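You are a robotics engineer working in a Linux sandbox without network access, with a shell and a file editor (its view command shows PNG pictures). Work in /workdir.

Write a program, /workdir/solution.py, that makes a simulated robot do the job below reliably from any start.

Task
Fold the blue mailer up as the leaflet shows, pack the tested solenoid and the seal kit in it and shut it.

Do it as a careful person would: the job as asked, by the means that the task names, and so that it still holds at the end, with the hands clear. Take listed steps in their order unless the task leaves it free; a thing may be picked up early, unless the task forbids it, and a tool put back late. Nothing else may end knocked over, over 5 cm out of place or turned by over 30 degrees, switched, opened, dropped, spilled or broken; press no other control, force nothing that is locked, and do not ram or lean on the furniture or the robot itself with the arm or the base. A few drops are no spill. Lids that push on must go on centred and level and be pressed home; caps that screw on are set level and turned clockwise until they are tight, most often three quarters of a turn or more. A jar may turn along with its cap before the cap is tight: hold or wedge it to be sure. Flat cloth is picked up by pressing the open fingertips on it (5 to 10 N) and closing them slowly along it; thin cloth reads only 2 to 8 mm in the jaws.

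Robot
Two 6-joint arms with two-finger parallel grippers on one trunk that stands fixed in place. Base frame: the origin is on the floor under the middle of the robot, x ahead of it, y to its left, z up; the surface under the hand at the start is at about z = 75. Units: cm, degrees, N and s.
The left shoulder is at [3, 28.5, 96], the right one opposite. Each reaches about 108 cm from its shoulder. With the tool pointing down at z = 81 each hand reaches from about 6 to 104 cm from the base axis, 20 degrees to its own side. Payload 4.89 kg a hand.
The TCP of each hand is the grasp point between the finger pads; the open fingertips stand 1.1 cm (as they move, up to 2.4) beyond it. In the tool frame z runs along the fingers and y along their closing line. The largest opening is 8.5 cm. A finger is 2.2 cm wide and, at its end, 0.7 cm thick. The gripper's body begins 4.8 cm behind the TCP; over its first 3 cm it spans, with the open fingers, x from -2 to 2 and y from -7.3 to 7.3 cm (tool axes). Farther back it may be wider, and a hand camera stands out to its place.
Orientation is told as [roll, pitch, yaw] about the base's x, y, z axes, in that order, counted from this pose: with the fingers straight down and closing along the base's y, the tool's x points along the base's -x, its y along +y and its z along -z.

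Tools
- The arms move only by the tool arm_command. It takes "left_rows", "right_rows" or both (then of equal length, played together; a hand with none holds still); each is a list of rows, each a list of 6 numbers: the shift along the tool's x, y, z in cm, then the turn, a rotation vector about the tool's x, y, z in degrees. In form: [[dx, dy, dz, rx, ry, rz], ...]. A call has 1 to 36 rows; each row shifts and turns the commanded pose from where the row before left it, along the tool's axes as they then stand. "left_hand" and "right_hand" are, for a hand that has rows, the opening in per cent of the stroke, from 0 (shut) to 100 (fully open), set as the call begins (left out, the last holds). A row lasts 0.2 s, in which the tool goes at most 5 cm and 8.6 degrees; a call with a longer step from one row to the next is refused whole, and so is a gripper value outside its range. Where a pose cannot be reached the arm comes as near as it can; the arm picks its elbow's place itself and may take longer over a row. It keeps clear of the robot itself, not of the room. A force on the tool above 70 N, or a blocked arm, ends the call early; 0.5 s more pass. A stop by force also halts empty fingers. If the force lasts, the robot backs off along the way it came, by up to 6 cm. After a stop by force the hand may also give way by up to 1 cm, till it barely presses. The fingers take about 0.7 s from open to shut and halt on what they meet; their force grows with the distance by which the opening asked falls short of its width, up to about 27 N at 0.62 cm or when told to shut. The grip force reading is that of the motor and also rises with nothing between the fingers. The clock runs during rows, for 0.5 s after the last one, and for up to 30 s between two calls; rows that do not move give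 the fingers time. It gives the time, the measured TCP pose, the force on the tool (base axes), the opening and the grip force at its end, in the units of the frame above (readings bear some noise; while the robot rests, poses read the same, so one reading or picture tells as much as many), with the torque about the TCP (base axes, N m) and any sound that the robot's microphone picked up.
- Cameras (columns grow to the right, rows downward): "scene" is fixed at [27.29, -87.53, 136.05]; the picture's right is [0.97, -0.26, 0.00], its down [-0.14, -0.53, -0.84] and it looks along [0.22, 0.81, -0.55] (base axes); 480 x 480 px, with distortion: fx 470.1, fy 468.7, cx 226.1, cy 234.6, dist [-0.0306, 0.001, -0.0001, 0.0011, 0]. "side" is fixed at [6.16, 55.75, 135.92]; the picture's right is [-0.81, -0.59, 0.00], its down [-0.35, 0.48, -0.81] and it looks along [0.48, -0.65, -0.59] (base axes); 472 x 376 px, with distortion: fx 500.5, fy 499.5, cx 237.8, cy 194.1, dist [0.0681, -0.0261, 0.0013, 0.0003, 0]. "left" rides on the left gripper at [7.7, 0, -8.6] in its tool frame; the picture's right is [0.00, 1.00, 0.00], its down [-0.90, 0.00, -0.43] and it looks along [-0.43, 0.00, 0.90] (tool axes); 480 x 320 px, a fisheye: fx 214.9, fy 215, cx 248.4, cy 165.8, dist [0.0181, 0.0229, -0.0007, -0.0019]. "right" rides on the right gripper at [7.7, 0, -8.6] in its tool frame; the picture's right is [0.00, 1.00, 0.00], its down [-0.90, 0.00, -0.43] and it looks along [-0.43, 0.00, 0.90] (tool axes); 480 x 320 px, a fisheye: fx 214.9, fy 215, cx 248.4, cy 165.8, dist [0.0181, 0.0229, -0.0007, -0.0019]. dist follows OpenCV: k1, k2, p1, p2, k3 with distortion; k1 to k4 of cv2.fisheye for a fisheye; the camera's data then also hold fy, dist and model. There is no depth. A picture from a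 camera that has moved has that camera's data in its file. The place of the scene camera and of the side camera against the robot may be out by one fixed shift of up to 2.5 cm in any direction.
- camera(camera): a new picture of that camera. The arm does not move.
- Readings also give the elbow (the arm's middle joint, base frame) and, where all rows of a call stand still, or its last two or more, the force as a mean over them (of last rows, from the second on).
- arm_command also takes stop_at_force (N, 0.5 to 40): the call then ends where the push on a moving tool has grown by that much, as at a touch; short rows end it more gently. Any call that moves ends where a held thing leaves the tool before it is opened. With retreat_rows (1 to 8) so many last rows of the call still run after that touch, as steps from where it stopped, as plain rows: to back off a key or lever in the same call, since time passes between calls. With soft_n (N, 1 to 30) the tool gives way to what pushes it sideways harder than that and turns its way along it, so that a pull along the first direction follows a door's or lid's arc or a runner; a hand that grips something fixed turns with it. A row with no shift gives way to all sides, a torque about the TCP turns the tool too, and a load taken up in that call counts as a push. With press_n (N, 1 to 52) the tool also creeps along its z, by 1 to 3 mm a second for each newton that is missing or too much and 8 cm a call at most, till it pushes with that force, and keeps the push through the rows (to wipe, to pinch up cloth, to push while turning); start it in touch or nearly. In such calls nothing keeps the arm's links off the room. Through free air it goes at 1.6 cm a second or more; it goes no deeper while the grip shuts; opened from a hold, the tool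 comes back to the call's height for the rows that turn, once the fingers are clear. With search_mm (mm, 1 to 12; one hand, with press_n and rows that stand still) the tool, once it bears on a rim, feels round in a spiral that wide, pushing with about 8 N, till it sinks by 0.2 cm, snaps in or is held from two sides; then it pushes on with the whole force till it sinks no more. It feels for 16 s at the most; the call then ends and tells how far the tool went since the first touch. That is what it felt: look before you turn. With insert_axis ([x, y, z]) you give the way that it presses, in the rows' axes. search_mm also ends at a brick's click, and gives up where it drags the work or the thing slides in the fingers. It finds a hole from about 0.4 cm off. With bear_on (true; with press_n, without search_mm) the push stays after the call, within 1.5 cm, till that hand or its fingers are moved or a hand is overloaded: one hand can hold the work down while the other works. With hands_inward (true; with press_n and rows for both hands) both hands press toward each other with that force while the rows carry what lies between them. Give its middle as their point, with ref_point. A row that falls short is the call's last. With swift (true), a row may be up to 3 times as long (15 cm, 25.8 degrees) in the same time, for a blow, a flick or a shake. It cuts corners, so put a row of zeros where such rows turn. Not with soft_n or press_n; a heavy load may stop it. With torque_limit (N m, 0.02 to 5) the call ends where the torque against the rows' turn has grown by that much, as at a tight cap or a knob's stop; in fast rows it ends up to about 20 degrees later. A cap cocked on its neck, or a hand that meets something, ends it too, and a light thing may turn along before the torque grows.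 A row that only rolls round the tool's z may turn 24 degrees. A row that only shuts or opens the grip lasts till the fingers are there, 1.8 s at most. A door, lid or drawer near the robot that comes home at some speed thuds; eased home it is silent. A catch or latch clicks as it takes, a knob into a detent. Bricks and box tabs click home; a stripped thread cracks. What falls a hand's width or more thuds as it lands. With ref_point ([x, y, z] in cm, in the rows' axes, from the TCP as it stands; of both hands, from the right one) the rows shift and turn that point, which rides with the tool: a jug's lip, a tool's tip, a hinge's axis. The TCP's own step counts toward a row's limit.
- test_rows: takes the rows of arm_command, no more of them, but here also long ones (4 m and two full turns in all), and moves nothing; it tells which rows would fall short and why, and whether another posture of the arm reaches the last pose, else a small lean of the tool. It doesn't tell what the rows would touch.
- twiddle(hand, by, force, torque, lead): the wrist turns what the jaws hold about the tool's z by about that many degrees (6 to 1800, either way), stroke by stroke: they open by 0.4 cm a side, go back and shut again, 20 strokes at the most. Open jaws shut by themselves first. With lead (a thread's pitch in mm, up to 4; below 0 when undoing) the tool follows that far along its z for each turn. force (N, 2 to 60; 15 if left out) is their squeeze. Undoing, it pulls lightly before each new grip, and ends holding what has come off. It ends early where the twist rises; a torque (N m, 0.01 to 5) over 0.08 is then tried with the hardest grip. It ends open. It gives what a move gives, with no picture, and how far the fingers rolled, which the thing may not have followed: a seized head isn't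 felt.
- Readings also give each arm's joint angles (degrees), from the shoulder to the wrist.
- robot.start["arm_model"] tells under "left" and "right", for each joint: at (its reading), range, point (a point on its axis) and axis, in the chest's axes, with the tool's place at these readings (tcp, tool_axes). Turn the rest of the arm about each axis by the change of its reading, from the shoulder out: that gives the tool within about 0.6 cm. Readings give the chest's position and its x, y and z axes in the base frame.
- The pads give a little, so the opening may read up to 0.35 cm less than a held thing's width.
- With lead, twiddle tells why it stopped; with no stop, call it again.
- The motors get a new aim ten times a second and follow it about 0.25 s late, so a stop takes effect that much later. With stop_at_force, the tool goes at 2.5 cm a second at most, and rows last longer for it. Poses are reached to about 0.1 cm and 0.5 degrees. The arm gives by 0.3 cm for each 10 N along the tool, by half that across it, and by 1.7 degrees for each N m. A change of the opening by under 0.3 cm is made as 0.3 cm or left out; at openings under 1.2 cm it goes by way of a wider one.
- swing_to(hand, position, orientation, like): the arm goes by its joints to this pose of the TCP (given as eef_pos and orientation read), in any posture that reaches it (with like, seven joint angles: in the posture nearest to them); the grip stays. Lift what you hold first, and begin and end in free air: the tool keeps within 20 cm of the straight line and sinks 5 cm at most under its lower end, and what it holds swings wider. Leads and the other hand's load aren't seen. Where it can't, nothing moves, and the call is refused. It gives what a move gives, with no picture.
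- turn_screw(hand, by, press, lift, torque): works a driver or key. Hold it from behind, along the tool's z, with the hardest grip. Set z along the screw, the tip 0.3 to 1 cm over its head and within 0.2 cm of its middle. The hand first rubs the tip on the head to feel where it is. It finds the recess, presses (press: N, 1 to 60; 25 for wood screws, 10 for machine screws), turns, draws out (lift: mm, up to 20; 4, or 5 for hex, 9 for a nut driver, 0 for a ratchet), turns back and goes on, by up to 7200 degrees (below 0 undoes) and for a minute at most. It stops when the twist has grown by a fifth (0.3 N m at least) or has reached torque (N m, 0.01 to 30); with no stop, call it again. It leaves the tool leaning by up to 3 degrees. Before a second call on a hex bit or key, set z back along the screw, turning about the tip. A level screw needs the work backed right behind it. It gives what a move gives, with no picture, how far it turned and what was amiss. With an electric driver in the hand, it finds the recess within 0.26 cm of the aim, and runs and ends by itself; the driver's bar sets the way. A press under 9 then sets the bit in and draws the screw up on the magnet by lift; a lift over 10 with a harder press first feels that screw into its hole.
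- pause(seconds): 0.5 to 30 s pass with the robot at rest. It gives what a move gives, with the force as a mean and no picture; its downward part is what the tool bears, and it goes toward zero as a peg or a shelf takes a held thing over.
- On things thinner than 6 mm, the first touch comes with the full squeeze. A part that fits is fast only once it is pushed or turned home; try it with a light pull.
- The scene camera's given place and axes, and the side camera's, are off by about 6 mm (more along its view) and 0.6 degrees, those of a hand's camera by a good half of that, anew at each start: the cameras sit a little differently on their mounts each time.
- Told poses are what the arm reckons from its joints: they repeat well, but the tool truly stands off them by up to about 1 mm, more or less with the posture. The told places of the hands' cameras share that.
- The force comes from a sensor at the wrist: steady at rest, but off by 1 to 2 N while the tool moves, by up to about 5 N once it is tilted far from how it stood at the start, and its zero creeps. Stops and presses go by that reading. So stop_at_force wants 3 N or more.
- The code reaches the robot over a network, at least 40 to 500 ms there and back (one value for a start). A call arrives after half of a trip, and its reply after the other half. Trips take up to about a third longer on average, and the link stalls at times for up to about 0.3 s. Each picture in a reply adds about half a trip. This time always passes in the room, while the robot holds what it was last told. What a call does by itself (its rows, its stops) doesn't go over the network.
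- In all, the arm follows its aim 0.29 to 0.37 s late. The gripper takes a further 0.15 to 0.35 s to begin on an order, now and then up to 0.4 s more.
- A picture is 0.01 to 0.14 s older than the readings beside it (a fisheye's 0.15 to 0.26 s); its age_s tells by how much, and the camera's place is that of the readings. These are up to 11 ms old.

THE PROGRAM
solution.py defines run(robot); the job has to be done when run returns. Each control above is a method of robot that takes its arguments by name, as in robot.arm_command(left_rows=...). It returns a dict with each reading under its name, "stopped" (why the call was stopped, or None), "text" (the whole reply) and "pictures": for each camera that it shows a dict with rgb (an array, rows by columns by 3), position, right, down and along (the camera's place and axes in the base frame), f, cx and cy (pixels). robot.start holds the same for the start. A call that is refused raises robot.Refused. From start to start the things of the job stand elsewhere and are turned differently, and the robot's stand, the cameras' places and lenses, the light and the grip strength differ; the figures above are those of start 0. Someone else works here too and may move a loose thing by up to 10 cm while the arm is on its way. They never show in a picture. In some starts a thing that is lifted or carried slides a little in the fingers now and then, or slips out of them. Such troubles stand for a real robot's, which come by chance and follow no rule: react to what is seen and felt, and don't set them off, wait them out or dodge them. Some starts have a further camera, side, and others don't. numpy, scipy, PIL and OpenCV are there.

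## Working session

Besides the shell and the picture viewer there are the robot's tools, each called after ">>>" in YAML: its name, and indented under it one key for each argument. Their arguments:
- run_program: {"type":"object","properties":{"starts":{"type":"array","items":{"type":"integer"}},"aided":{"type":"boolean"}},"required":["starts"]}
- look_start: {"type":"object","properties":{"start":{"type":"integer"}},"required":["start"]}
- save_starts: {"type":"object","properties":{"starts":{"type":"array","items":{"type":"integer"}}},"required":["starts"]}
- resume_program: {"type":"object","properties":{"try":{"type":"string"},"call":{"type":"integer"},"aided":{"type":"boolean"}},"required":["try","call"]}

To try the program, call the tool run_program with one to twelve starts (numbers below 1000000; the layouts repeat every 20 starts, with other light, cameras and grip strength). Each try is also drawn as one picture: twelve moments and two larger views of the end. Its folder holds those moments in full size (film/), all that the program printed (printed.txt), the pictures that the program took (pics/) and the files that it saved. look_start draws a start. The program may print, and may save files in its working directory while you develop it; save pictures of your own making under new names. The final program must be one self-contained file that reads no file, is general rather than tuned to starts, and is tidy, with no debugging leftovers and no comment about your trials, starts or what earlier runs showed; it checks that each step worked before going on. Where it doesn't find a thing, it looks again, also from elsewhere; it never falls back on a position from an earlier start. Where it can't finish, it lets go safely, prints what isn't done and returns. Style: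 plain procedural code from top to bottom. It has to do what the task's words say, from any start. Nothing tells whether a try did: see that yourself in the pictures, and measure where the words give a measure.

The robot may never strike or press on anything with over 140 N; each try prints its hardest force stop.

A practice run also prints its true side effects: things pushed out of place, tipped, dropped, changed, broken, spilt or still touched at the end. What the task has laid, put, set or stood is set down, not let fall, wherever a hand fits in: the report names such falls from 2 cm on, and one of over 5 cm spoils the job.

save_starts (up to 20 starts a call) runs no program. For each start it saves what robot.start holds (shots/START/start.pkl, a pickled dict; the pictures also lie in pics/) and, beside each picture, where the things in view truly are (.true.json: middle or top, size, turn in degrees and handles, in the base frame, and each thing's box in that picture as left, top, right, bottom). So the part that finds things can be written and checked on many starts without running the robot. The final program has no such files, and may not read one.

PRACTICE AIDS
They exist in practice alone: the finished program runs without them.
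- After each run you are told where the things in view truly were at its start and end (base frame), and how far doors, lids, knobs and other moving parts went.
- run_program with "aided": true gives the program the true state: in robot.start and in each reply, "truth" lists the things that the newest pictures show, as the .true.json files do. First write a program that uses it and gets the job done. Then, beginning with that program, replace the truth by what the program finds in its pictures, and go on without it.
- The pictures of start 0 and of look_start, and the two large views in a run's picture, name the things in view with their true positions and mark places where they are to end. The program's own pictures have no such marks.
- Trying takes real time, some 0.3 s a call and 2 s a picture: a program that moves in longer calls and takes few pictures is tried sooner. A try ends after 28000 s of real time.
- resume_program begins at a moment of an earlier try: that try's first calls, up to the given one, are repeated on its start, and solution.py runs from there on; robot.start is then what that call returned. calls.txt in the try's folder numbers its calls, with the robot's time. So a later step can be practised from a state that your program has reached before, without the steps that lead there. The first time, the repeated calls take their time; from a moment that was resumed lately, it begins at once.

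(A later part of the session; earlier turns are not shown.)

```bash
cd /workdir; cat src/a_base.py src/b_vision.py
```

```text
"""Fold the blue mailer, pack the solenoid and the seal kit in it, and shut it.

Mailer frame: the origin is on the table under the middle of the mailer's floor, u runs along the floor's
long side, v toward the lid, z up. The mailer is worked on with its lid away from the robot, so u points
to the robot's right. Units are cm, degrees and N.
"""
import re

import cv2
import numpy as np
from scipy.ndimage import binary_fill_holes, map_coordinates
from scipy.optimize import least_squares
from scipy.spatial.transform import Rotation

TABLE = 75.0
U, V, Z = np.eye(3)
DOWN = np.diag([-1.0, 1.0, -1.0])
HANDS = ('left', 'right')
SIDE = {'left': -1, 'right': 1}
OTHER = {'left': 'right', 'right': 'left'}
OPEN = 8.5
TIP = (0, 0, 2.4)

S = {}


class Setback(Exception):
    """A step did not do what it should."""


# ---------------------------------------------------------------- geometry

def unit(v):
    return np.asarray(v, float) / np.linalg.norm(v)


def rot(axis, angle):
    return Rotation.from_rotvec(unit(axis) * np.radians(angle)).as_matrix()


def wrap(angle, period=360.0):
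    return (angle + period / 2) % period - period / 2


def heading(v):
    return np.degrees(np.arctan2(v[1], v[0]))


def span(a, b, by=4):
    return np.linspace(a, b, max(2, int(np.ceil(abs(b - a) / by)) + 1))


def swing(hinge, out, angle, radius, side=0.0, up=Z):
    """A point on a panel that has turned by this angle from `out` toward `up`, `side` off its plane."""
    a = np.radians(angle)
    return hinge + radius * (np.cos(a) * out + np.sin(a) * up) + side * (np.cos(a) * up - np.sin(a) * out)


def to_base(place, points):
    """Points of a thing that lies on the table at place = (x, y, yaw), in the base frame."""
    return np.asarray(points, float) @ rot(Z, place[2]).T + [place[0], place[1], TABLE]


def to_local(place, points):
    return (np.asarray(points, float) - [place[0], place[1], TABLE]) @ rot(Z, place[2])


# ---------------------------------------------------------------- pictures

def project(pic, points):
    """Pixels of base-frame points in a hand camera's fisheye picture."""
    d = np.asarray(points, float) - pic['position']
    x, y, z = d @ pic['right'], d @ pic['down'], d @ pic['along']
    r = np.hypot(x, y) + 1e-9
    angle = np.arctan2(r, z)
    scale = angle * np.polyval([*pic['dist'][3::-1], 1], angle ** 2) / r
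    return np.stack([pic['f'] * scale * x + pic['cx'], pic['fy'] * scale * y + pic['cy']], -1)


def remounted(pic, error):
    """A picture with its camera shifted (cm) and turned (degrees) along its own axes."""
    axes = np.column_stack([pic['right'], pic['down'], pic['along']])
    right, down, along = (axes @ Rotation.from_rotvec(error[3:], degrees=True).as_matrix()).T
    return {**pic, 'position': pic['position'] + axes @ error[:3], 'right': right, 'down': down, 'along': along}


def greenness(tone):
    return cv2.GaussianBlur(tone[..., 1] - (tone[..., 0] + tone[..., 2]) / 2, (0, 0), 1.5)


def table_tint(pic, tone):
    """The table's tint in a picture: that of the work area, where the mailer does not cover it."""
    area = grid(46, 68, -45, 30, 0.5).reshape(-1, 2)
    cols, rows = project(pic, np.column_stack([area, np.full(len(area), TABLE)])).astype(int).T
    rows, cols = rows.clip(0, len(tone) - 1), cols.clip(0, tone.shape[1] - 1)
    tints = (tone - tone.mean(2, keepdims=True))[rows, cols][pic['clear'][rows, cols]]
    blueness = tints[:, 2] - tints[:, 0]
    return np.median(tints[abs(blueness - np.percentile(blueness[blueness < 0.6], 25)) < 0.12], axis=0)


def develop(hand, pic):
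    """Add to a picture the part that the fingers leave clear, and its colours as logarithms against the table's."""
    pic = remounted({k: np.asarray(v) for k, v in pic.items()}, S.get((hand, 'mount'), np.zeros(6)))
    pic['hand'] = hand
    rows, cols = np.indices(pic['rgb'].shape[:2])
    x, y = (cols - pic['cx']) / pic['f'], (rows - pic['cy']) / pic['fy']
    angle = np.hypot(x, y) + 1e-9
    pic['clear'] = (angle < 1.08) & (y * np.tan(np.minimum(angle, 1.5)) / angle < 0.09) & (rows > 1)
    rgb = cv2.GaussianBlur(pic['rgb'].astype(np.float32), (0, 0), 0.7)
    tone = np.log(rgb + 8)
    if (hand, 'tint') not in S:
        S[hand, 'tint'] = table_tint(pic, tone)
    tone -= S[hand, 'tint']
    pic['tone'] = tone - np.median(tone[pic['clear'] & (np.ptp(tone, axis=2) < 0.15)])
    glare = np.interp(rgb[..., 2], [150, 235, 250], [0, 1, 1.5])
    blue = (tone[..., 2] - tone[..., 0] > 0.4 - 0.22 * glare) & (tone[..., 2] - tone[..., 1] > 0.1 - 0.17 * glare)
    pic['blue'] = cv2.morphologyEx((blue & pic['clear']).astype(np.uint8), cv2.MORPH_CLOSE, np.ones((5, 5), np.uint8))
    return pic


def grid(x0, x1, y0, y1, cell):
    return np.stack(np.meshgrid(np.arange(x0, x1, cell), np.arange(y0, y1, cell), indexing='ij'), -1)


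def from_above(pic, cells, height):
    """A picture's colours at these cells of a level plane, and which of the cells it shows."""
    pixels = project(pic, np.dstack([cells, np.full(cells.shape[:2], TABLE + height)])).astype(np.float32)
    return (cv2.remap(pic['tone'], pixels, None, cv2.INTER_LINEAR),
            cv2.remap(pic['clear'].astype(np.uint8), pixels, None, cv2.INTER_NEAREST) > 0)


# ---------------------------------------------------------------- finding the mailer

def panel(corners):
    """The rim of a flat panel as points about a centimetre apart."""
    corners = np.array(corners, float)
    rim = np.vstack([np.linspace(a, b, int(np.linalg.norm(b - a)) + 1, endpoint=False)
                     for a, b in zip(corners, np.roll(corners, -1, 0))])
    return np.column_stack([rim, np.full(len(rim), 0.25)])


FLOOR = panel([(-9.33, -5.65), (9.33, -5.65), (9.33, 5.65), (-9.33, 5.65)])
WALL = panel([(-9, 5.65), (9, 5.65), (9, 12.12), (-9, 12.12)])
EAR = panel([(9, 5.8), (14.05, 5.8), (14.05, 10.6), (11.6, 11.9), (9, 11.9)])
OUTER = panel([(9.33, -5.65), (15.83, -5.65), (15.83, 5.65), (9.33, 5.65)])
INNER = panel([(15.83, -5.3), (22.9, -4.95), (22.9, 4.95), (15.83, 5.3)])
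LID = panel([(-8.23, 12.12), (8.23, 12.12), (8.23, 23.11), (-8.23, 23.11)])
WING = panel([(8.23, 12.5), (9.7, 12.95), (11.5, 14.35), (13.5, 17.1), (13.5, 20.5), (8.23, 22.5)])
FLAP = panel([(-7.6, 23.11), (7.6, 23.11), (7.6, 27.4), (6.3, 28.95), (-6.3, 28.95), (-7.6, 27.4)])

EARS = [f'{hand} {wall} ear' for hand in HANDS for wall in ('back', 'front')]
SIDES = [f'{hand} side' for hand in HANDS]
WINGS = [f'{hand} wing' for hand in HANDS]
FLAT = dict.fromkeys(['back', 'front', 'lid', 'flap', *EARS, *SIDES, *WINGS], 0.0)


def card(folds):
    """The mailer's panels with its creases at these angles; a side that is well up is taken to be rolled over."""
    def bent(points, axis, at, angle):
        hinge = np.array([at * (axis is V), at * (axis is U), 0.15])
        return (points - hinge) @ rot(U if axis is U else -V, angle).T + hinge

    def pair(name, points, at):
        return [bent(points, V, at, folds[f'{hand} {name}']) * [SIDE[hand], 1, 1] for hand in HANDS]

    top = [LID, bent(FLAP, U, 23.11, folds['flap'])] + pair('wing', WING, 8.23)
    back = [WALL] + pair('back ear', EAR, 9) + [bent(p, U, 12.12, folds['lid']) for p in top]
    panels = [FLOOR] + [bent(p, U, 5.65, folds['back']) for p in back]
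    panels += [bent(p, U, 5.65, folds['front']) * [1, -1, 1] for p in [WALL] + pair('front ear', EAR, 9)]
    for hand in HANDS:
        angle = folds[hand + ' side']
        side = [OUTER, bent(INNER, V, 15.83, min(2 * angle, 180) * (angle > 42))]
        panels += [(bent(p, V, 9.33, angle) + np.array([0.2, 0, 0.2]) * angle / 90) * [SIDE[hand], 1, 1] for p in side]
    return panels


def silhouette(pic, place, panels):
    mask = np.zeros(pic['clear'].shape, np.uint8)
    pixels = np.round(project(pic, to_base(place, np.vstack(panels))) * 16).astype(np.int32)
    for rim in np.split(pixels, np.cumsum([len(p) for p in panels])[:-1]):
        cv2.fillPoly(mask, [rim], 1, shift=4)
    return mask


def blue_card(pic):
    """The mailer in a picture: the large blue parts, with the deep shade and whatever else they enclose."""
    _, labels, stats, _ = cv2.connectedComponentsWithStats(pic['blue'])
    areas = stats[:, cv2.CC_STAT_AREA] * (np.arange(len(stats)) > 0)
    mask = (areas >= max(0.35 * areas.max(), 1))[labels].astype(np.uint8)
    if mask.any():
        hull = cv2.fillConvexPoly(np.zeros_like(mask), cv2.convexHull(cv2.findNonZero(mask)), 1)
        tone = cv2.GaussianBlur(pic['tone'], (0, 0), 1.0)
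        shade = tone.mean(2) < 1.5 * np.clip(tone[..., 2] - tone[..., 0], 0, 0.3) - 1.3
        mask = cv2.morphologyEx(mask | hull & shade, cv2.MORPH_CLOSE, np.ones((5, 5), np.uint8))
    return binary_fill_holes(mask) & pic['clear']


def overlap(pics, masks, place, panels):
    drawn = [(silhouette(p, place, panels) > 0) & p['clear'] for p in pics]
    return sum((d & m).sum() for d, m in zip(drawn, masks)) / max(1, sum((d | m).sum() for d, m in zip(drawn, masks)))


def search_mailer(pics, masks, panels):
    """Rough places of the mailer, best first: at every turn its outline is slid onto the middle of the blue."""
    def middle(pic, mask):
        m = cv2.moments(mask.astype(np.uint8))
        return np.array([m['m10'], m['m01']]) / max(m['m00'], 1)

    pic, mask = max(zip(pics, masks), key=lambda both: both[1].sum())
    cells = grid(15, 100, -60, 60, 1.0).reshape(-1, 2)
    pixels = project(pic, np.column_stack([cells, np.full(len(cells), TABLE)]))
    def on_table(pixel):
        return cells[np.argmin(np.linalg.norm(pixels - pixel, axis=1))]

    target, places = on_table(middle(pic, mask)), []
    for yaw in range(0, 360, 8):
        place = np.array([*(target - (rot(Z, yaw) @ np.vstack(panels).mean(0))[:2]), yaw])
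        for _ in range(4):
            drawn = (silhouette(pic, place, panels) > 0) & pic['clear']
            if drawn.any():
                place[:2] += target - on_table(middle(pic, drawn))
        places.append(place)
    return sorted(places, key=lambda place: -overlap(pics, masks, place, panels))


def fit_outline(pics, masks, view, first, weights):
    """Vary x from `first` till the outline that view(x) = (pictures, place, panels) gives lies on the blue's rim."""
    def sample(image, pic, place, points):
        return map_coordinates(image, project(pic, to_base(place, points))[:, ::-1].T, order=1)

    def depth(mask):
        return cv2.distanceTransform(mask.astype(np.uint8), cv2.DIST_L2, 5)

    fields = [depth(~m & p['clear']) - depth(m | ~p['clear']) for p, m in zip(pics, masks)]
    x = np.array([*first, *[0.0] * len(pics)])
    for scale in (6, 2.5, 1, 1):
        pics, place, panels = view(x)
        points = np.vstack(panels)
        rims = [(sample(depth(silhouette(p, place, panels)), p, place, points) < 1.6)
                & (sample(depth(p['clear']), p, place, points) > 2 + 2 * scale) for p in pics]

        def misfit(x):
            pics, place, panels = view(x)
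            points, blurs = np.vstack(panels), x[len(first):]
            gaps = np.concatenate([sample(f, p, place, points[rim]) + blur
                                   for f, p, rim, blur in zip(fields, pics, rims, blurs)])
            gaps = np.sign(gaps) * scale * np.sqrt(np.log1p((gaps / scale) ** 2))
            return np.concatenate([gaps, (x[:len(first)] - first) * weights, blurs])

        x = least_squares(misfit, x, max_nfev=12).x
    return x[:len(first)]


def fit_mailer(pics, masks, place, expected, loose):
    """The mailer's place, the angles of its creases (the `loose` ones measured), and how well it overlaps the blue."""
    def merit(name, angle):
        return overlap(pics, masks, place, card({**folds, name: angle})) - 4e-5 * abs(angle - expected[name])

    def view(x):
        return pics, x[:3], card({**folds, **dict(zip(loose, x[3:]))})

    folds = dict(expected)
    for _ in range(2 if loose else 1):
        for name in loose:
            folds[name] = max([folds[name], expected[name], *range(-40, 111, 10)], key=lambda angle: merit(name, angle))
        x = fit_outline(pics, masks, view, np.array([*place, *(folds[name] for name in loose)], float),
                        [0, 0, 0] + [0.15] * len(loose))
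        place = np.array([x[0], x[1], wrap(x[2])])
        folds.update(zip(loose, x[3:]))
    return place, folds, overlap(pics, masks, place, card(folds))


def calibrate(pics, place):
    """Find how the hand cameras sit on their mounts from several views of the flat blank."""
    panels = card(FLAT)

    def view(x):
        return [remounted(p, x[3:9] if p['hand'] == 'left' else x[9:15]) for p in pics], x[:3], panels

    x = fit_outline(pics, [blue_card(p) for p in pics], view, np.array([*place, *np.zeros(12)]), [0, 0, 0] + [5] * 12)
    for hand, error in zip(HANDS, (x[3:9], x[9:15])):
        S[hand, 'mount'] = S.get((hand, 'mount'), 0) + error
    return view(x)[:2]


def find_mailer(pics, folds, last=None, loose=()):
    """The best fit of the mailer: from its last place, and if that is a poor one, from anywhere on the table."""
    masks = [blue_card(p) for p in pics]
    fits = [] if last is None else [fit_mailer(pics, masks, last, folds, loose)]
    if not fits or fits[0][2] < 0.88:
        fits += [fit_mailer(pics, masks, place, folds, loose) for place in search_mailer(pics, masks, card(folds))[:3]]
    return max(fits, key=lambda fit: fit[2])


# ---------------------------------------------------------------- finding the things to pack

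# A thing's looks are patches laid over each other, its shadow first:
# (from, to along it; from, to across it; colour against the table's).
THINGS = {
    'solenoid': dict(length=6.6, width=2.4, top=1.5, slot=(-3.5, 0.2), looks=[
        (-3.6, 3.4, -2.0, 2.0, (-0.4, -0.4, -0.45)), (-3.3, -2.4, -0.9, 0.9, (0, 0, -0.1)),
        (-2.4, 1.2, -1.2, 1.2, (1.2, 1.03, 0.45)), (1.2, 3.3, -0.55, 0.55, (1.05, 1.0, 0.9))]),
    'seal kit': dict(length=7.5, width=4.8, top=1.8, slot=(2.1, 0.0), looks=[
        (-4.4, 4.4, -3.2, 3.2, (-0.3, -0.3, -0.3)), (-3.75, 3.75, -2.4, 0.6, (1.05, 1.0, 0.9)),
        (-3.75, 3.75, 0.6, 2.4, (0.6, 0.88, 0.65))]),
}


def likeness(name, yaw, half, cell):
    """How a thing that lies at this turn looks from above, and the mask of it with a margin round it."""
    thing = THINGS[name]
    along, across = (grid(-half, half + cell / 2, -half, half + cell / 2, cell) @ rot(Z, yaw)[:2, :2]).transpose(2, 0, 1)
    image = np.zeros((*along.shape, 3), np.float32)
    for a, b, c, d, colour in thing['looks']:
        inside = np.minimum.reduce([along - a, b - along, across - c, d - across])
        image += np.clip(2 * inside + 0.5, 0, 1)[..., None] * (np.float32(colour) - image)
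    mask = (abs(along) < thing['length'] / 2 + 1.2) & (abs(across) < thing['width'] / 2 + 1.2)
    image = stressed(image)
    return (image - image[mask].mean()) * mask[..., None], mask.astype(np.float32)


def stressed(tone):
    """Colour counts for more than brightness, which shadows and sheen change."""
    light = tone.mean(2, keepdims=True)
    return (light + 2.5 * (tone - light)).astype(np.float32)


def match_thing(pic, name, place, extent, cell, yaws):
    """Where, within `extent` of a place, a picture is most like a thing; a score of 1 is a perfect likeness."""
    def summed(image, weights):
        return cv2.matchTemplate(image, weights, cv2.TM_CCORR)

    thing = THINGS[name]
    half = cell * round((np.hypot(thing['length'], thing['width']) / 2 + 1) / cell)
    u, v = np.add(extent, half)
    cells = grid(-u, u, -v, v, cell) @ rot(Z, place[2])[:2, :2].T + place[:2]
    tone, shown = from_above(pic, cells, thing['top'])
    shown &= np.linalg.norm(cells - pic['position'][:2], axis=2) < 1.3 * (pic['position'][2] - TABLE)
    tone[~shown | (tone[..., 2] - tone[..., 0] > 0.35) & (tone[..., 2] > tone[..., 1])] = 0
    tone = stressed(tone)
    best = (-np.inf, None)
    for yaw in yaws:
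        image, mask = likeness(name, yaw, half, cell)
        spread = summed((tone ** 2).sum(2), mask) - summed(tone.sum(2), mask) ** 2 / (3 * mask.sum())
        _, score, _, (col, row) = cv2.minMaxLoc(2 * summed(tone, image) / ((image ** 2).sum() + spread))
        if score > best[0]:
            best = (score, np.array([*cells[row + len(image) // 2, col + len(image) // 2], wrap(place[2] + yaw)]))
    return best


def find_thing(pics, name, place=(56, 0, 0), extent=(31, 55)):
    """The best match of a thing in these pictures, as its score and its place."""
    found = []
    for pic in pics:
        _, rough = match_thing(pic, name, place, extent, 0.4, range(0, 360, 12))
        found.append(match_thing(pic, name, rough, (1.2, 1.2), 0.15, range(-10, 11, 2)))
    return max(found, key=lambda both: both[0])
```

```bash
cd /workdir; cat src/c_motion.py src/d_table.py
```

```text
# ---------------------------------------------------------------- moving the hands

def axes(camera, to_u=0.0, to_v=0.0):
    """Tool axes with the fingers down, the camera on that side and the wrist leaning over by these angles."""
    R = np.column_stack([camera, np.cross(-Z, camera), -Z])
    up = unit([np.tan(np.radians(to_u)), np.tan(np.radians(to_v)), 1.0])
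    return R if up[2] > 0.999999 else rot(np.cross(Z, up), np.degrees(np.arccos(up[2]))) @ R


def reach(width):
    """How far the fingertips stand beyond the TCP at this opening."""
    return np.sqrt(5.7 ** 2 - (width / 2 - 0.53) ** 2) - 3.27


def at(point, R, off=TIP, place=None):
    """The pose that puts the tool's point `off` at a point of the mailer frame (or of the frame at `place`)."""
    place = S['box'] if place is None else place
    return to_base(place, np.asarray(point, float) - R @ np.asarray(off, float)), rot(Z, place[2]) @ R


def measured(hand):
    turn = Rotation.from_euler('xyz', S['last'][hand + '_orientation'], degrees=True).as_matrix()
    return np.array(S['last'][hand + '_eef_pos'], float), turn @ DOWN


def where(hand, off=TIP):
    p, R = measured(hand)
    return to_local(S['box'], p + R @ np.asarray(off, float))


def force(hand):
    return np.array(S['last'][hand + '_wrist_force']) @ rot(Z, S['box'][2])


def opening(hand):
    return S['last'][hand + '_grip_width']


def turn_between(R0, R1):
    return Rotation.from_matrix(R0.T @ R1).as_rotvec(degrees=True)


def send(poses, widths, options):
    """One call that takes the hands through these poses, a row each. Gives the reason why it stopped, if any."""
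    for hand, path in poses.items():
        pairs = zip([S['aim'][hand]] + path, path)
        options = {**options, hand + '_rows': [[float(x) for x in (*(R0.T @ (p1 - p0)), *turn_between(R0, R1))]
                                               for (p0, R0), (p1, R1) in pairs]}
        if hand in widths:
            options[hand + '_hand'] = float(np.clip(100 * widths[hand] / OPEN, 0, 100))
    S['last'], S['pics'] = S['robot'].arm_command(**options), None
    S['clicks'] += (S['last'].get('heard') or '').count('click')
    why = S['last']['stopped'] or ''
    for hand, path in poses.items():
        (p, R), (q, Q) = path[-1], measured(hand)
        load = np.array(S['last'][hand + '_wrist_force'])
        push = np.linalg.norm(load)
        if 'press_n' in options and not why:
            S['aim'][hand] = (q - Q @ (load @ Q * [0.015, 0.015, 0.03]), Q)
        elif why or push < 2 and len(path) > 1 and path[-1] is path[-2]:
            S['aim'][hand] = (q, Q)
        else:
            S['aim'][hand] = (p, R)
        short = np.linalg.norm(q - p) > 1 + 0.04 * push or np.linalg.norm(turn_between(R, Q)) > 3.5 + 0.25 * push
        if short and not why and 'press_n' not in options and np.abs(options[hand + '_rows']).max() > 0.01:
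            S['aim'][hand] = (q, Q)
            raise Setback(f'the {hand} hand could not get where it was sent')
    return why


def move(paths, step=4.0, turn=8.0, rest=1, widths=None, **options):
    """Take the hands through their poses together. True if a touch (stop_at_force) ended the move."""
    poses = {hand: [S['aim'][hand]] for hand in paths}
    for goals in zip(*paths.values()):
        legs = [(poses[hand][-1], goal) for hand, goal in zip(paths, goals)]
        count = int(max(max(np.linalg.norm(b[0] - a[0]) / step, np.linalg.norm(turn_between(a[1], b[1])) / turn)
                        for a, b in legs) + 0.999) or 1
        for hand, ((p0, R0), (p1, R1)) in zip(paths, legs):
            twist = turn_between(R0, R1)
            poses[hand] += [(p0 + (p1 - p0) * t, R0 @ Rotation.from_rotvec(twist * t, degrees=True).as_matrix())
                            for t in np.arange(1, count + 1) / count]
    poses = {hand: path[1:] + [path[-1]] * rest for hand, path in poses.items()}
    while next(iter(poses.values())):
        why = send({hand: path[:36] for hand, path in poses.items()}, widths or {}, options)
        if 'left the tool' in why and not S.get('carrying'):
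            row = re.search(r'row (\d+)', why)
            left_over = {hand: path[min(int(row.group(1)) if row else 36, len(path)) - 1:] for hand, path in poses.items()}
            return move(left_over, step, turn, 0, widths, **options)
        if 'changed by as' in why:
            return True
        if why:
            raise Setback(why)
        poses = {hand: path[36:] for hand, path in poses.items()}
    return False


def go(hand, point, R, off=TIP, width=None, place=None, **options):
    return move({hand: [at(point, R, off, place)]}, widths=None if width is None else {hand: width}, **options)


def travel(hand, point, R, off=TIP, width=None, place=None):
    """Go to a pose by way of the air straight above it."""
    p, R = at(point, R, off, place)
    start, held = S['aim'][hand]
    height = max(p[2], start[2])
    move({hand: [(np.array([*start[:2], height]), held), (np.array([*p[:2], height]), R), (p, R)]}, rest=2,
         widths=None if width is None else {hand: width})


def shift(hand, by, **options):
    p, R = S['aim'][hand]
    return move({hand: [(p + rot(Z, S['box'][2]) @ np.asarray(by, float), R)]}, **options)


def grip(hand, width):
    shift(hand, [0, 0, 0], rest=3, widths={hand: width})
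    return opening(hand)


def press(hand, direction, push, by=(0, 0, 0), rest=8, **options):
    """Push along this direction with this force, while the hand shifts `by`."""
    axis = S['aim'][hand][1].T @ rot(Z, S['box'][2]) @ direction
    shift(hand, by, step=0.12, rest=rest, press_n=push, insert_axis=[float(x) for x in axis], **options)


def feel(hand, by):
    """Creep this far, or till the hand touches something."""
    return shift(hand, by, step=0.1, rest=0, stop_at_force=4)


def approach(hand, point, R, off=TIP, place=None):
    """Go to a pose that should be in free air, and stop if it is not."""
    if go(hand, point, R, off, place=place, step=0.5, stop_at_force=9):
        raise Setback(f'something is in the way of the {hand} hand')


def rise(hand, height):
    """Lift the TCP straight up to this height over the table."""
    p, R = S['aim'][hand]
    move({hand: [(np.array([p[0], p[1], max(p[2], TABLE + height)]), R)]})
    S['aim'][hand] = measured(hand)


def bear(hand, push):
    """Come down on the card and keep pressing on it."""
    if not shift(hand, -1.6 * Z, step=0.15, rest=0, stop_at_force=5):
        raise Setback(f'the {hand} hand found nothing to bear on')
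    press(hand, -Z, push, bear_on=True)


def hold(hand, point, R, width, push):
    """Pin a flat part of the card to the table with the fingertips."""
    down = np.sign(np.round(R.T @ -Z, 3))
    off = np.array([0, 0, reach(width)])
    lowest = off + [1.1 * down[0], (width / 2 + 0.43) * down[1], 0]
    travel(hand, [*point, 6], R, off, width)
    approach(hand, [*point, 1.0 + (R @ (off - lowest))[2]], R, off)
    bear(hand, push)


def let_go(hand):
    shift(hand, 2 * Z, step=0.4)
    rise(hand, 12)


# ---------------------------------------------------------------- looking

def snap(hand):
    return develop(hand, S['robot'].camera(camera=hand)['pictures'][hand])


def view_from(x, y, apart=19, height=33, pitch=5, yaw=0):
    """Pictures of both hand cameras, with the hands side by side over this spot."""
    def pose(hand):
        s = SIDE[hand]
        return np.array([x, y - s * apart, TABLE + height]), rot(Z, s * yaw) @ rot(V, pitch) @ DOWN

    move({hand: [pose(hand)] for hand in HANDS}, rest=2, widths={hand: OPEN for hand in HANDS})
    return [snap(hand) for hand in HANDS]


def lift_hands():
    for hand in HANDS:
        if measured(hand)[0][2] < TABLE + 30:
            rise(hand, 30)


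def survey():
    lift_hands()
    return view_from(62, 0, pitch=-3) + view_from(52, 0, pitch=25)


def look(*creases, expect=None):
    """Find the mailer again and measure these creases, which should be near `expect`. Gives their smallest angle."""
    folds = {**S['folds'], **dict.fromkeys(creases if expect else [], expect)}
    loose = list(dict.fromkeys([*creases, *(['back'] if folds['back'] > 20 else [])]))
    pics = S['pics']
    if not pics:
        lift_hands()
        pics = view_from(np.clip(S['box'][0] + 5, 48, 64), np.clip(S['box'][1], -10, 10))
    place, seen, fit = find_mailer(pics, folds, S['box'], loose)
    if fit < 0.8:
        pics = pics + survey()
        place, seen, fit = find_mailer(pics, folds, S['box'], loose)
    if fit < 0.7:
        raise Setback('the mailer does not look as it should')
    S.update(box=place, folds=seen, pics=pics)
    return min((seen[name] for name in creases), default=None)


# ---------------------------------------------------------------- the table and the things on it

CELL = 0.5
CELLS = grid(14, 96, -64, 64, CELL)
MIDDLE = np.array([0, 8.4, 0])
CORNER = np.array([15.32, 6.3])
STAND = 16.0
ARM_BASE = {'left': (6, 42), 'right': (6, -42)}
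LIKE = 0.76
LOW, HIGH = 2.0, 8.6


def covered(places, rims, margin):
    """The cells of the table within `margin` of these outlines, laid at any of these places."""
    mask = np.zeros(CELLS.shape[:2], np.uint8)
    for place in places:
        for rim in rims:
            cv2.fillPoly(mask, [np.round((to_base(place, rim)[:, :2] - CELLS[0, 0]) / CELL).astype(np.int32)[:, ::-1].copy()], 1)
    return clearance(mask == 0) <= margin


def clearance(free):
    return CELL * cv2.distanceTransform(free.astype(np.uint8), cv2.DIST_L2, 5)


def oblong(u0, u1, v0, v1):
    return np.array([(u0, v0, 0), (u1, v0, 0), (u1, v1, 0), (u0, v1, 0)], float)


def footprint(name, margin):
    half = THINGS[name]['length'] / 2, THINGS[name]['width'] / 2
    return covered([S[name]], [oblong(-half[0], half[0], -half[1], half[1])], margin)


def lay_out(pics):
    """Map the bare table, and choose where the mailer lies for its back wall, its front wall and all the rest."""
    x, y = CELLS[..., 0], CELLS[..., 1]
    views = [from_above(pic, CELLS, 0) for pic in pics]
    floor = sum(shown & (tone[..., 0] - tone[..., 2] > 0.25) for tone, shown in views) / np.maximum(sum(s for _, s in views), 1)
    drop = np.convolve(floor[:, abs(y[0] - S['box'][1] + 5) < 20].mean(1), [-1] * 5 + [1] * 5, 'same')
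    edge = S['edge'] = x[np.argmax(drop * (x[:, 0] < S['box'][0])), 0] - 1.5 * CELL

    def plain(tone):
        return (np.ptp(tone, axis=2) < 0.28) & (greenness(tone) < 0.08) & (abs(tone.mean(2)) < 0.85)

    votes = sum(shown * (plain(tone) - 0.4) for tone, shown in views)
    bare = cv2.medianBlur((votes > 0).astype(np.uint8), 3) > 0
    bare |= covered([S['box']], card(FLAT), 1.5)
    for name in THINGS:
        bare |= footprint(name, 2.0)
    S['bare'] = bare & (x > edge)

    blocked = y[0, bare[(x[:, 0] > edge + 2) & (x[:, 0] < edge + 26)].mean(0) < 0.88]
    middle = (blocked[blocked < S['box'][1]].max(initial=-50) + blocked[blocked > S['box'][1]].min(initial=50)) / 2
    middle = float(np.clip(middle, -7, 8))
    S['spots'] = dict(back=np.array([edge + 9, middle, -90]),
                      front=np.array([max(50, edge + 16), middle, -90]),
                      work=np.array([max(50, edge + 8), middle, -90]))


def leftmost_corner(yaw):
    """The inner corner of the blank that lies farthest to the robot's left, as the signs of its u and v."""
    return max(((1, 1), (1, -1), (-1, 1), (-1, -1)), key=lambda signs: (rot(Z, yaw)[:2, :2] @ (CORNER * signs))[1])


def route():
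    """Places of the flat blank on its way to where the back wall is folded.

    It turns as near to the robot as keeps it off the stand, and its weight and the fingers on the table.
    """
    def turning(yaw):
        corner = rot(Z, yaw)[:2, :2] @ (CORNER * leftmost_corner(yaw))
        x = S['edge'] + max(abs(corner[0]) + 2.4, 13 - (rot(Z, yaw) @ MIDDLE)[0])
        return np.array([max(x, goal[0], STAND + 1.8 - (outline @ rot(Z, yaw)[0]).min()), goal[1], yaw])

    outline = np.vstack(card(FLAT))
    start, goal = S['box'], S['spots']['back']
    turn = wrap(goal[2] - start[2])
    turns = [turning(start[2] + by) for by in span(0, turn, 3)]
    return [*np.linspace(start, turns[0], 20), *turns]


def needed_room():
    """The cells that the mailer and the hands will sweep."""
    back, front, work = (S['spots'][k] for k in ('back', 'front', 'work'))
    return (covered(route(), card(FLAT) + [oblong(-18, 18, -9, 9)], 1.5)
            | covered(np.linspace(back, front, 8), card({**FLAT, 'back': 90}) + [oblong(-24, 24, -16, 9)], 1.0)
            | covered([work], [oblong(-38, 38, -7, 5), oblong(-21, 21, -10, 13)], 0.5))


def survey_sides():
    return view_from(56, 0, apart=32, height=28, pitch=12)


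def seek(name):
    """Look the whole table over for a thing."""
    for views in (survey, survey_sides):
        score, place = find_thing(views(), name)
        if score > LIKE:
            S[name] = place
            return
    raise Setback(f'the {name} is nowhere to be seen')


def thing_grip(name):
    """The tool's axes for a thing that lies along v, and the lowest point of its fingertips."""
    return axes(-V, 0, -10), np.array([1.1, 0, reach(THINGS[name]['width'])])


def grip_yaw(hand, name):
    """The turn of the hand for taking a thing: its camera toward the robot, unless that cramps the arm or meets the lid."""
    def merit(turn):
        u, v, _ = to_local(S['box'], to_base([*S[name][:2], turn], [-11, 0, 0]))
        room = np.hypot(max(abs(u) - 13.5, 0), max(abs(v) - 6, 0)) if S['folds']['back'] > 45 else 9
        wrist = np.linalg.norm(to_base([*S[name][:2], turn], [-4.3, 0, 0])[:2] - ARM_BASE[hand])
        return min(room, 7) + min(wrist, 31) - abs(turn - 20 * SIDE[hand]) / 100 - 9 * (abs(turn) > 160)

    return max((wrap(S[name][2]), wrap(S[name][2] + 180)), key=merit) - 90


def hover(hand, name, place):
    """Bring the open hand over a thing; where it has far to turn, it goes by way of its home turn."""
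    R, off = thing_grip(name)
    height = max(where(hand, off)[2], 10)
    if abs(wrap(place[2] + 90) - heading(-measured(hand)[1][:, 0])) > 150:
        go(hand, [0, -0.9, height], R, off, OPEN, [*place[:2], -90])
    go(hand, [0, -0.9, height], R, off, OPEN, place)
    approach(hand, [0, -0.9, 10], R, off, place)


def pick(name):
    """Take a thing across its width and lift it a little. Gives the hand that holds it."""
    width = THINGS[name]['width']
    R, off = thing_grip(name)
    hand = None
    for _ in range(5):
        nearer = 'left' if S[name][1] > S['spots']['work'][1] else 'right'
        if hand not in (None, nearer):
            lift_hands()
            view_from(55, S['spots']['work'][1])
        elif hand and S['folds']['back'] > 45:
            rise(hand, 30)
        hand = nearer
        yaw = grip_yaw(hand, name)
        hover(hand, name, [*S[name][:2], yaw])
        score, seen = find_thing([snap(hand)], name, S[name], (12, 12))
        if score < LIKE - 0.1:
            seek(name)
            continue
        moved = np.linalg.norm((seen - S[name])[:2]) > 1.2 or abs(wrap(seen[2] - S[name][2], 180)) > 10
        S[name] = seen
        if not moved:
            break
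    else:
        raise Setback(f'the {name} could not be made out')
    place = [*seen[:2], yaw + wrap(seen[2] - 90 - yaw, 180)]
    go(hand, [0, -0.9, 6], R, off, min(OPEN, width + 3.2), place)
    approach(hand, [0, -0.9, 0.25], R, off, place)
    grip(hand, 0)
    if not holds(hand, name):
        raise Setback(f'the {name} is not between the fingers')
    S['carrying'] = (hand, name)
    shift(hand, (LOW - 0.25) * Z, step=0.6, rest=0)
    return hand


def holds(hand, name):
    return abs(opening(hand) - THINGS[name]['width'] + 0.1) < 0.5


def carry(hand, name, goal, height, yaw=None):
    """Take the held thing to a spot of the table, turning it to lie along `yaw`; it goes high only over clutter."""
    start, R = measured(hand)
    off = thing_grip(name)[1]
    line = np.round((np.linspace(start[:2], goal[:2], 30) - CELLS[0, 0]) / CELL).astype(int)
    free = S['bare'] & ~np.any([footprint(other, 0) for other in THINGS if other != name], 0)
    room = map_coordinates(clearance(free | (CELLS[..., 0] < S['edge'] + 1)), line.T, order=0)
    height = max(height, HIGH if room.min() < min(4.5, room[0] - 0.5, room[-1] - 0.5) else 0)
    shift(hand, max(height - where(hand, off)[2], 0) * Z, step=1.5, rest=0)
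    place = [*goal[:2], heading(-R[:, 0]) - 90 if yaw is None else yaw]
    go(hand, [0, -0.9, height], thing_grip(name)[0], off, place=place, step=2, turn=6)
    if not holds(hand, name):
        raise Setback(f'the {name} has slipped')


def set_down(hand, name, floor):
    """Lower what the hand holds till it rests at this height, and let it go."""
    _, off = thing_grip(name)
    drop = where(hand, off)[2] - floor
    touched = shift(hand, -(drop - 1.2) * Z, step=0.4, rest=0, stop_at_force=6) or feel(hand, -1.8 * Z)
    if not touched or where(hand, off)[2] > floor + 2.2:
        raise Setback(f'the {name} did not come to rest')
    note_place(hand, name)
    grip(hand, THINGS[name]['width'] + 0.8)
    shift(hand, 3 * Z, step=0.5, rest=0)
    rise(hand, 14)


def note_place(hand, name):
    """Note that a thing is no longer carried and lies about where the hand is."""
    p, R = measured(hand)
    S[name] = np.array([*p[:2], heading(R[:, 0])])
    S['carrying'] = None


def make_room():
    """Move the things to pack out of the way of the work, if they lie in it."""
    room = needed_room()
    for name in THINGS:
        if not (footprint(name, 0.3) & room).any():
            continue
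        others = np.any([footprint(other, 3) for other in THINGS if other != name], 0)
        spare = np.minimum(clearance(S['bare'] & ~others) - 1.0, clearance(~room))
        own_side = (CELLS[..., 1] - S['spots']['work'][1]) * (S[name][1] - S['spots']['work'][1]) > 0
        merit = np.minimum(spare, 7) - 0.03 * np.linalg.norm(CELLS - S[name][:2], axis=2)
        cramped = np.any([np.linalg.norm(CELLS - base, axis=2) < 36 for base in ARM_BASE.values()], 0)
        merit[~own_side | cramped | (CELLS[..., 0] > 82)] = -np.inf
        best = np.unravel_index(np.argmax(merit), merit.shape)
        if spare[best] < 3:
            raise Setback(f'there is no room to put the {name} aside')
        if np.linalg.norm(CELLS[best] - S[name][:2]) > 2:
            hand = pick(name)
            carry(hand, name, CELLS[best], LOW, -90)
            set_down(hand, name, 0)
            rise(hand, 30)


def take_stock():
    """Find the flat blank and the two things, and plan the use of the table."""
    pics = survey()
    place, _, fit = find_mailer(pics, FLAT)
    if fit < 0.8:
        pics += survey_sides()
        place, _, fit = find_mailer(pics, FLAT)
    if fit < 0.7:
        raise Setback('the flat mailer is nowhere to be seen')
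    x, y, _ = to_base(place, MIDDLE)
    pics += view_from(np.clip(x, 45, 68), y, apart=15, height=24, pitch=0, yaw=85)
    if np.linalg.norm((find_mailer(pics[-2:], FLAT, place)[0] - place)[:2]) > 2:
        raise Setback('the mailer was moved')
    pics, S['box'] = calibrate(pics, place)
    for name in THINGS:
        score, S[name] = find_thing(pics, name)
        if score < LIKE:
            seek(name)
    lay_out(pics)
```

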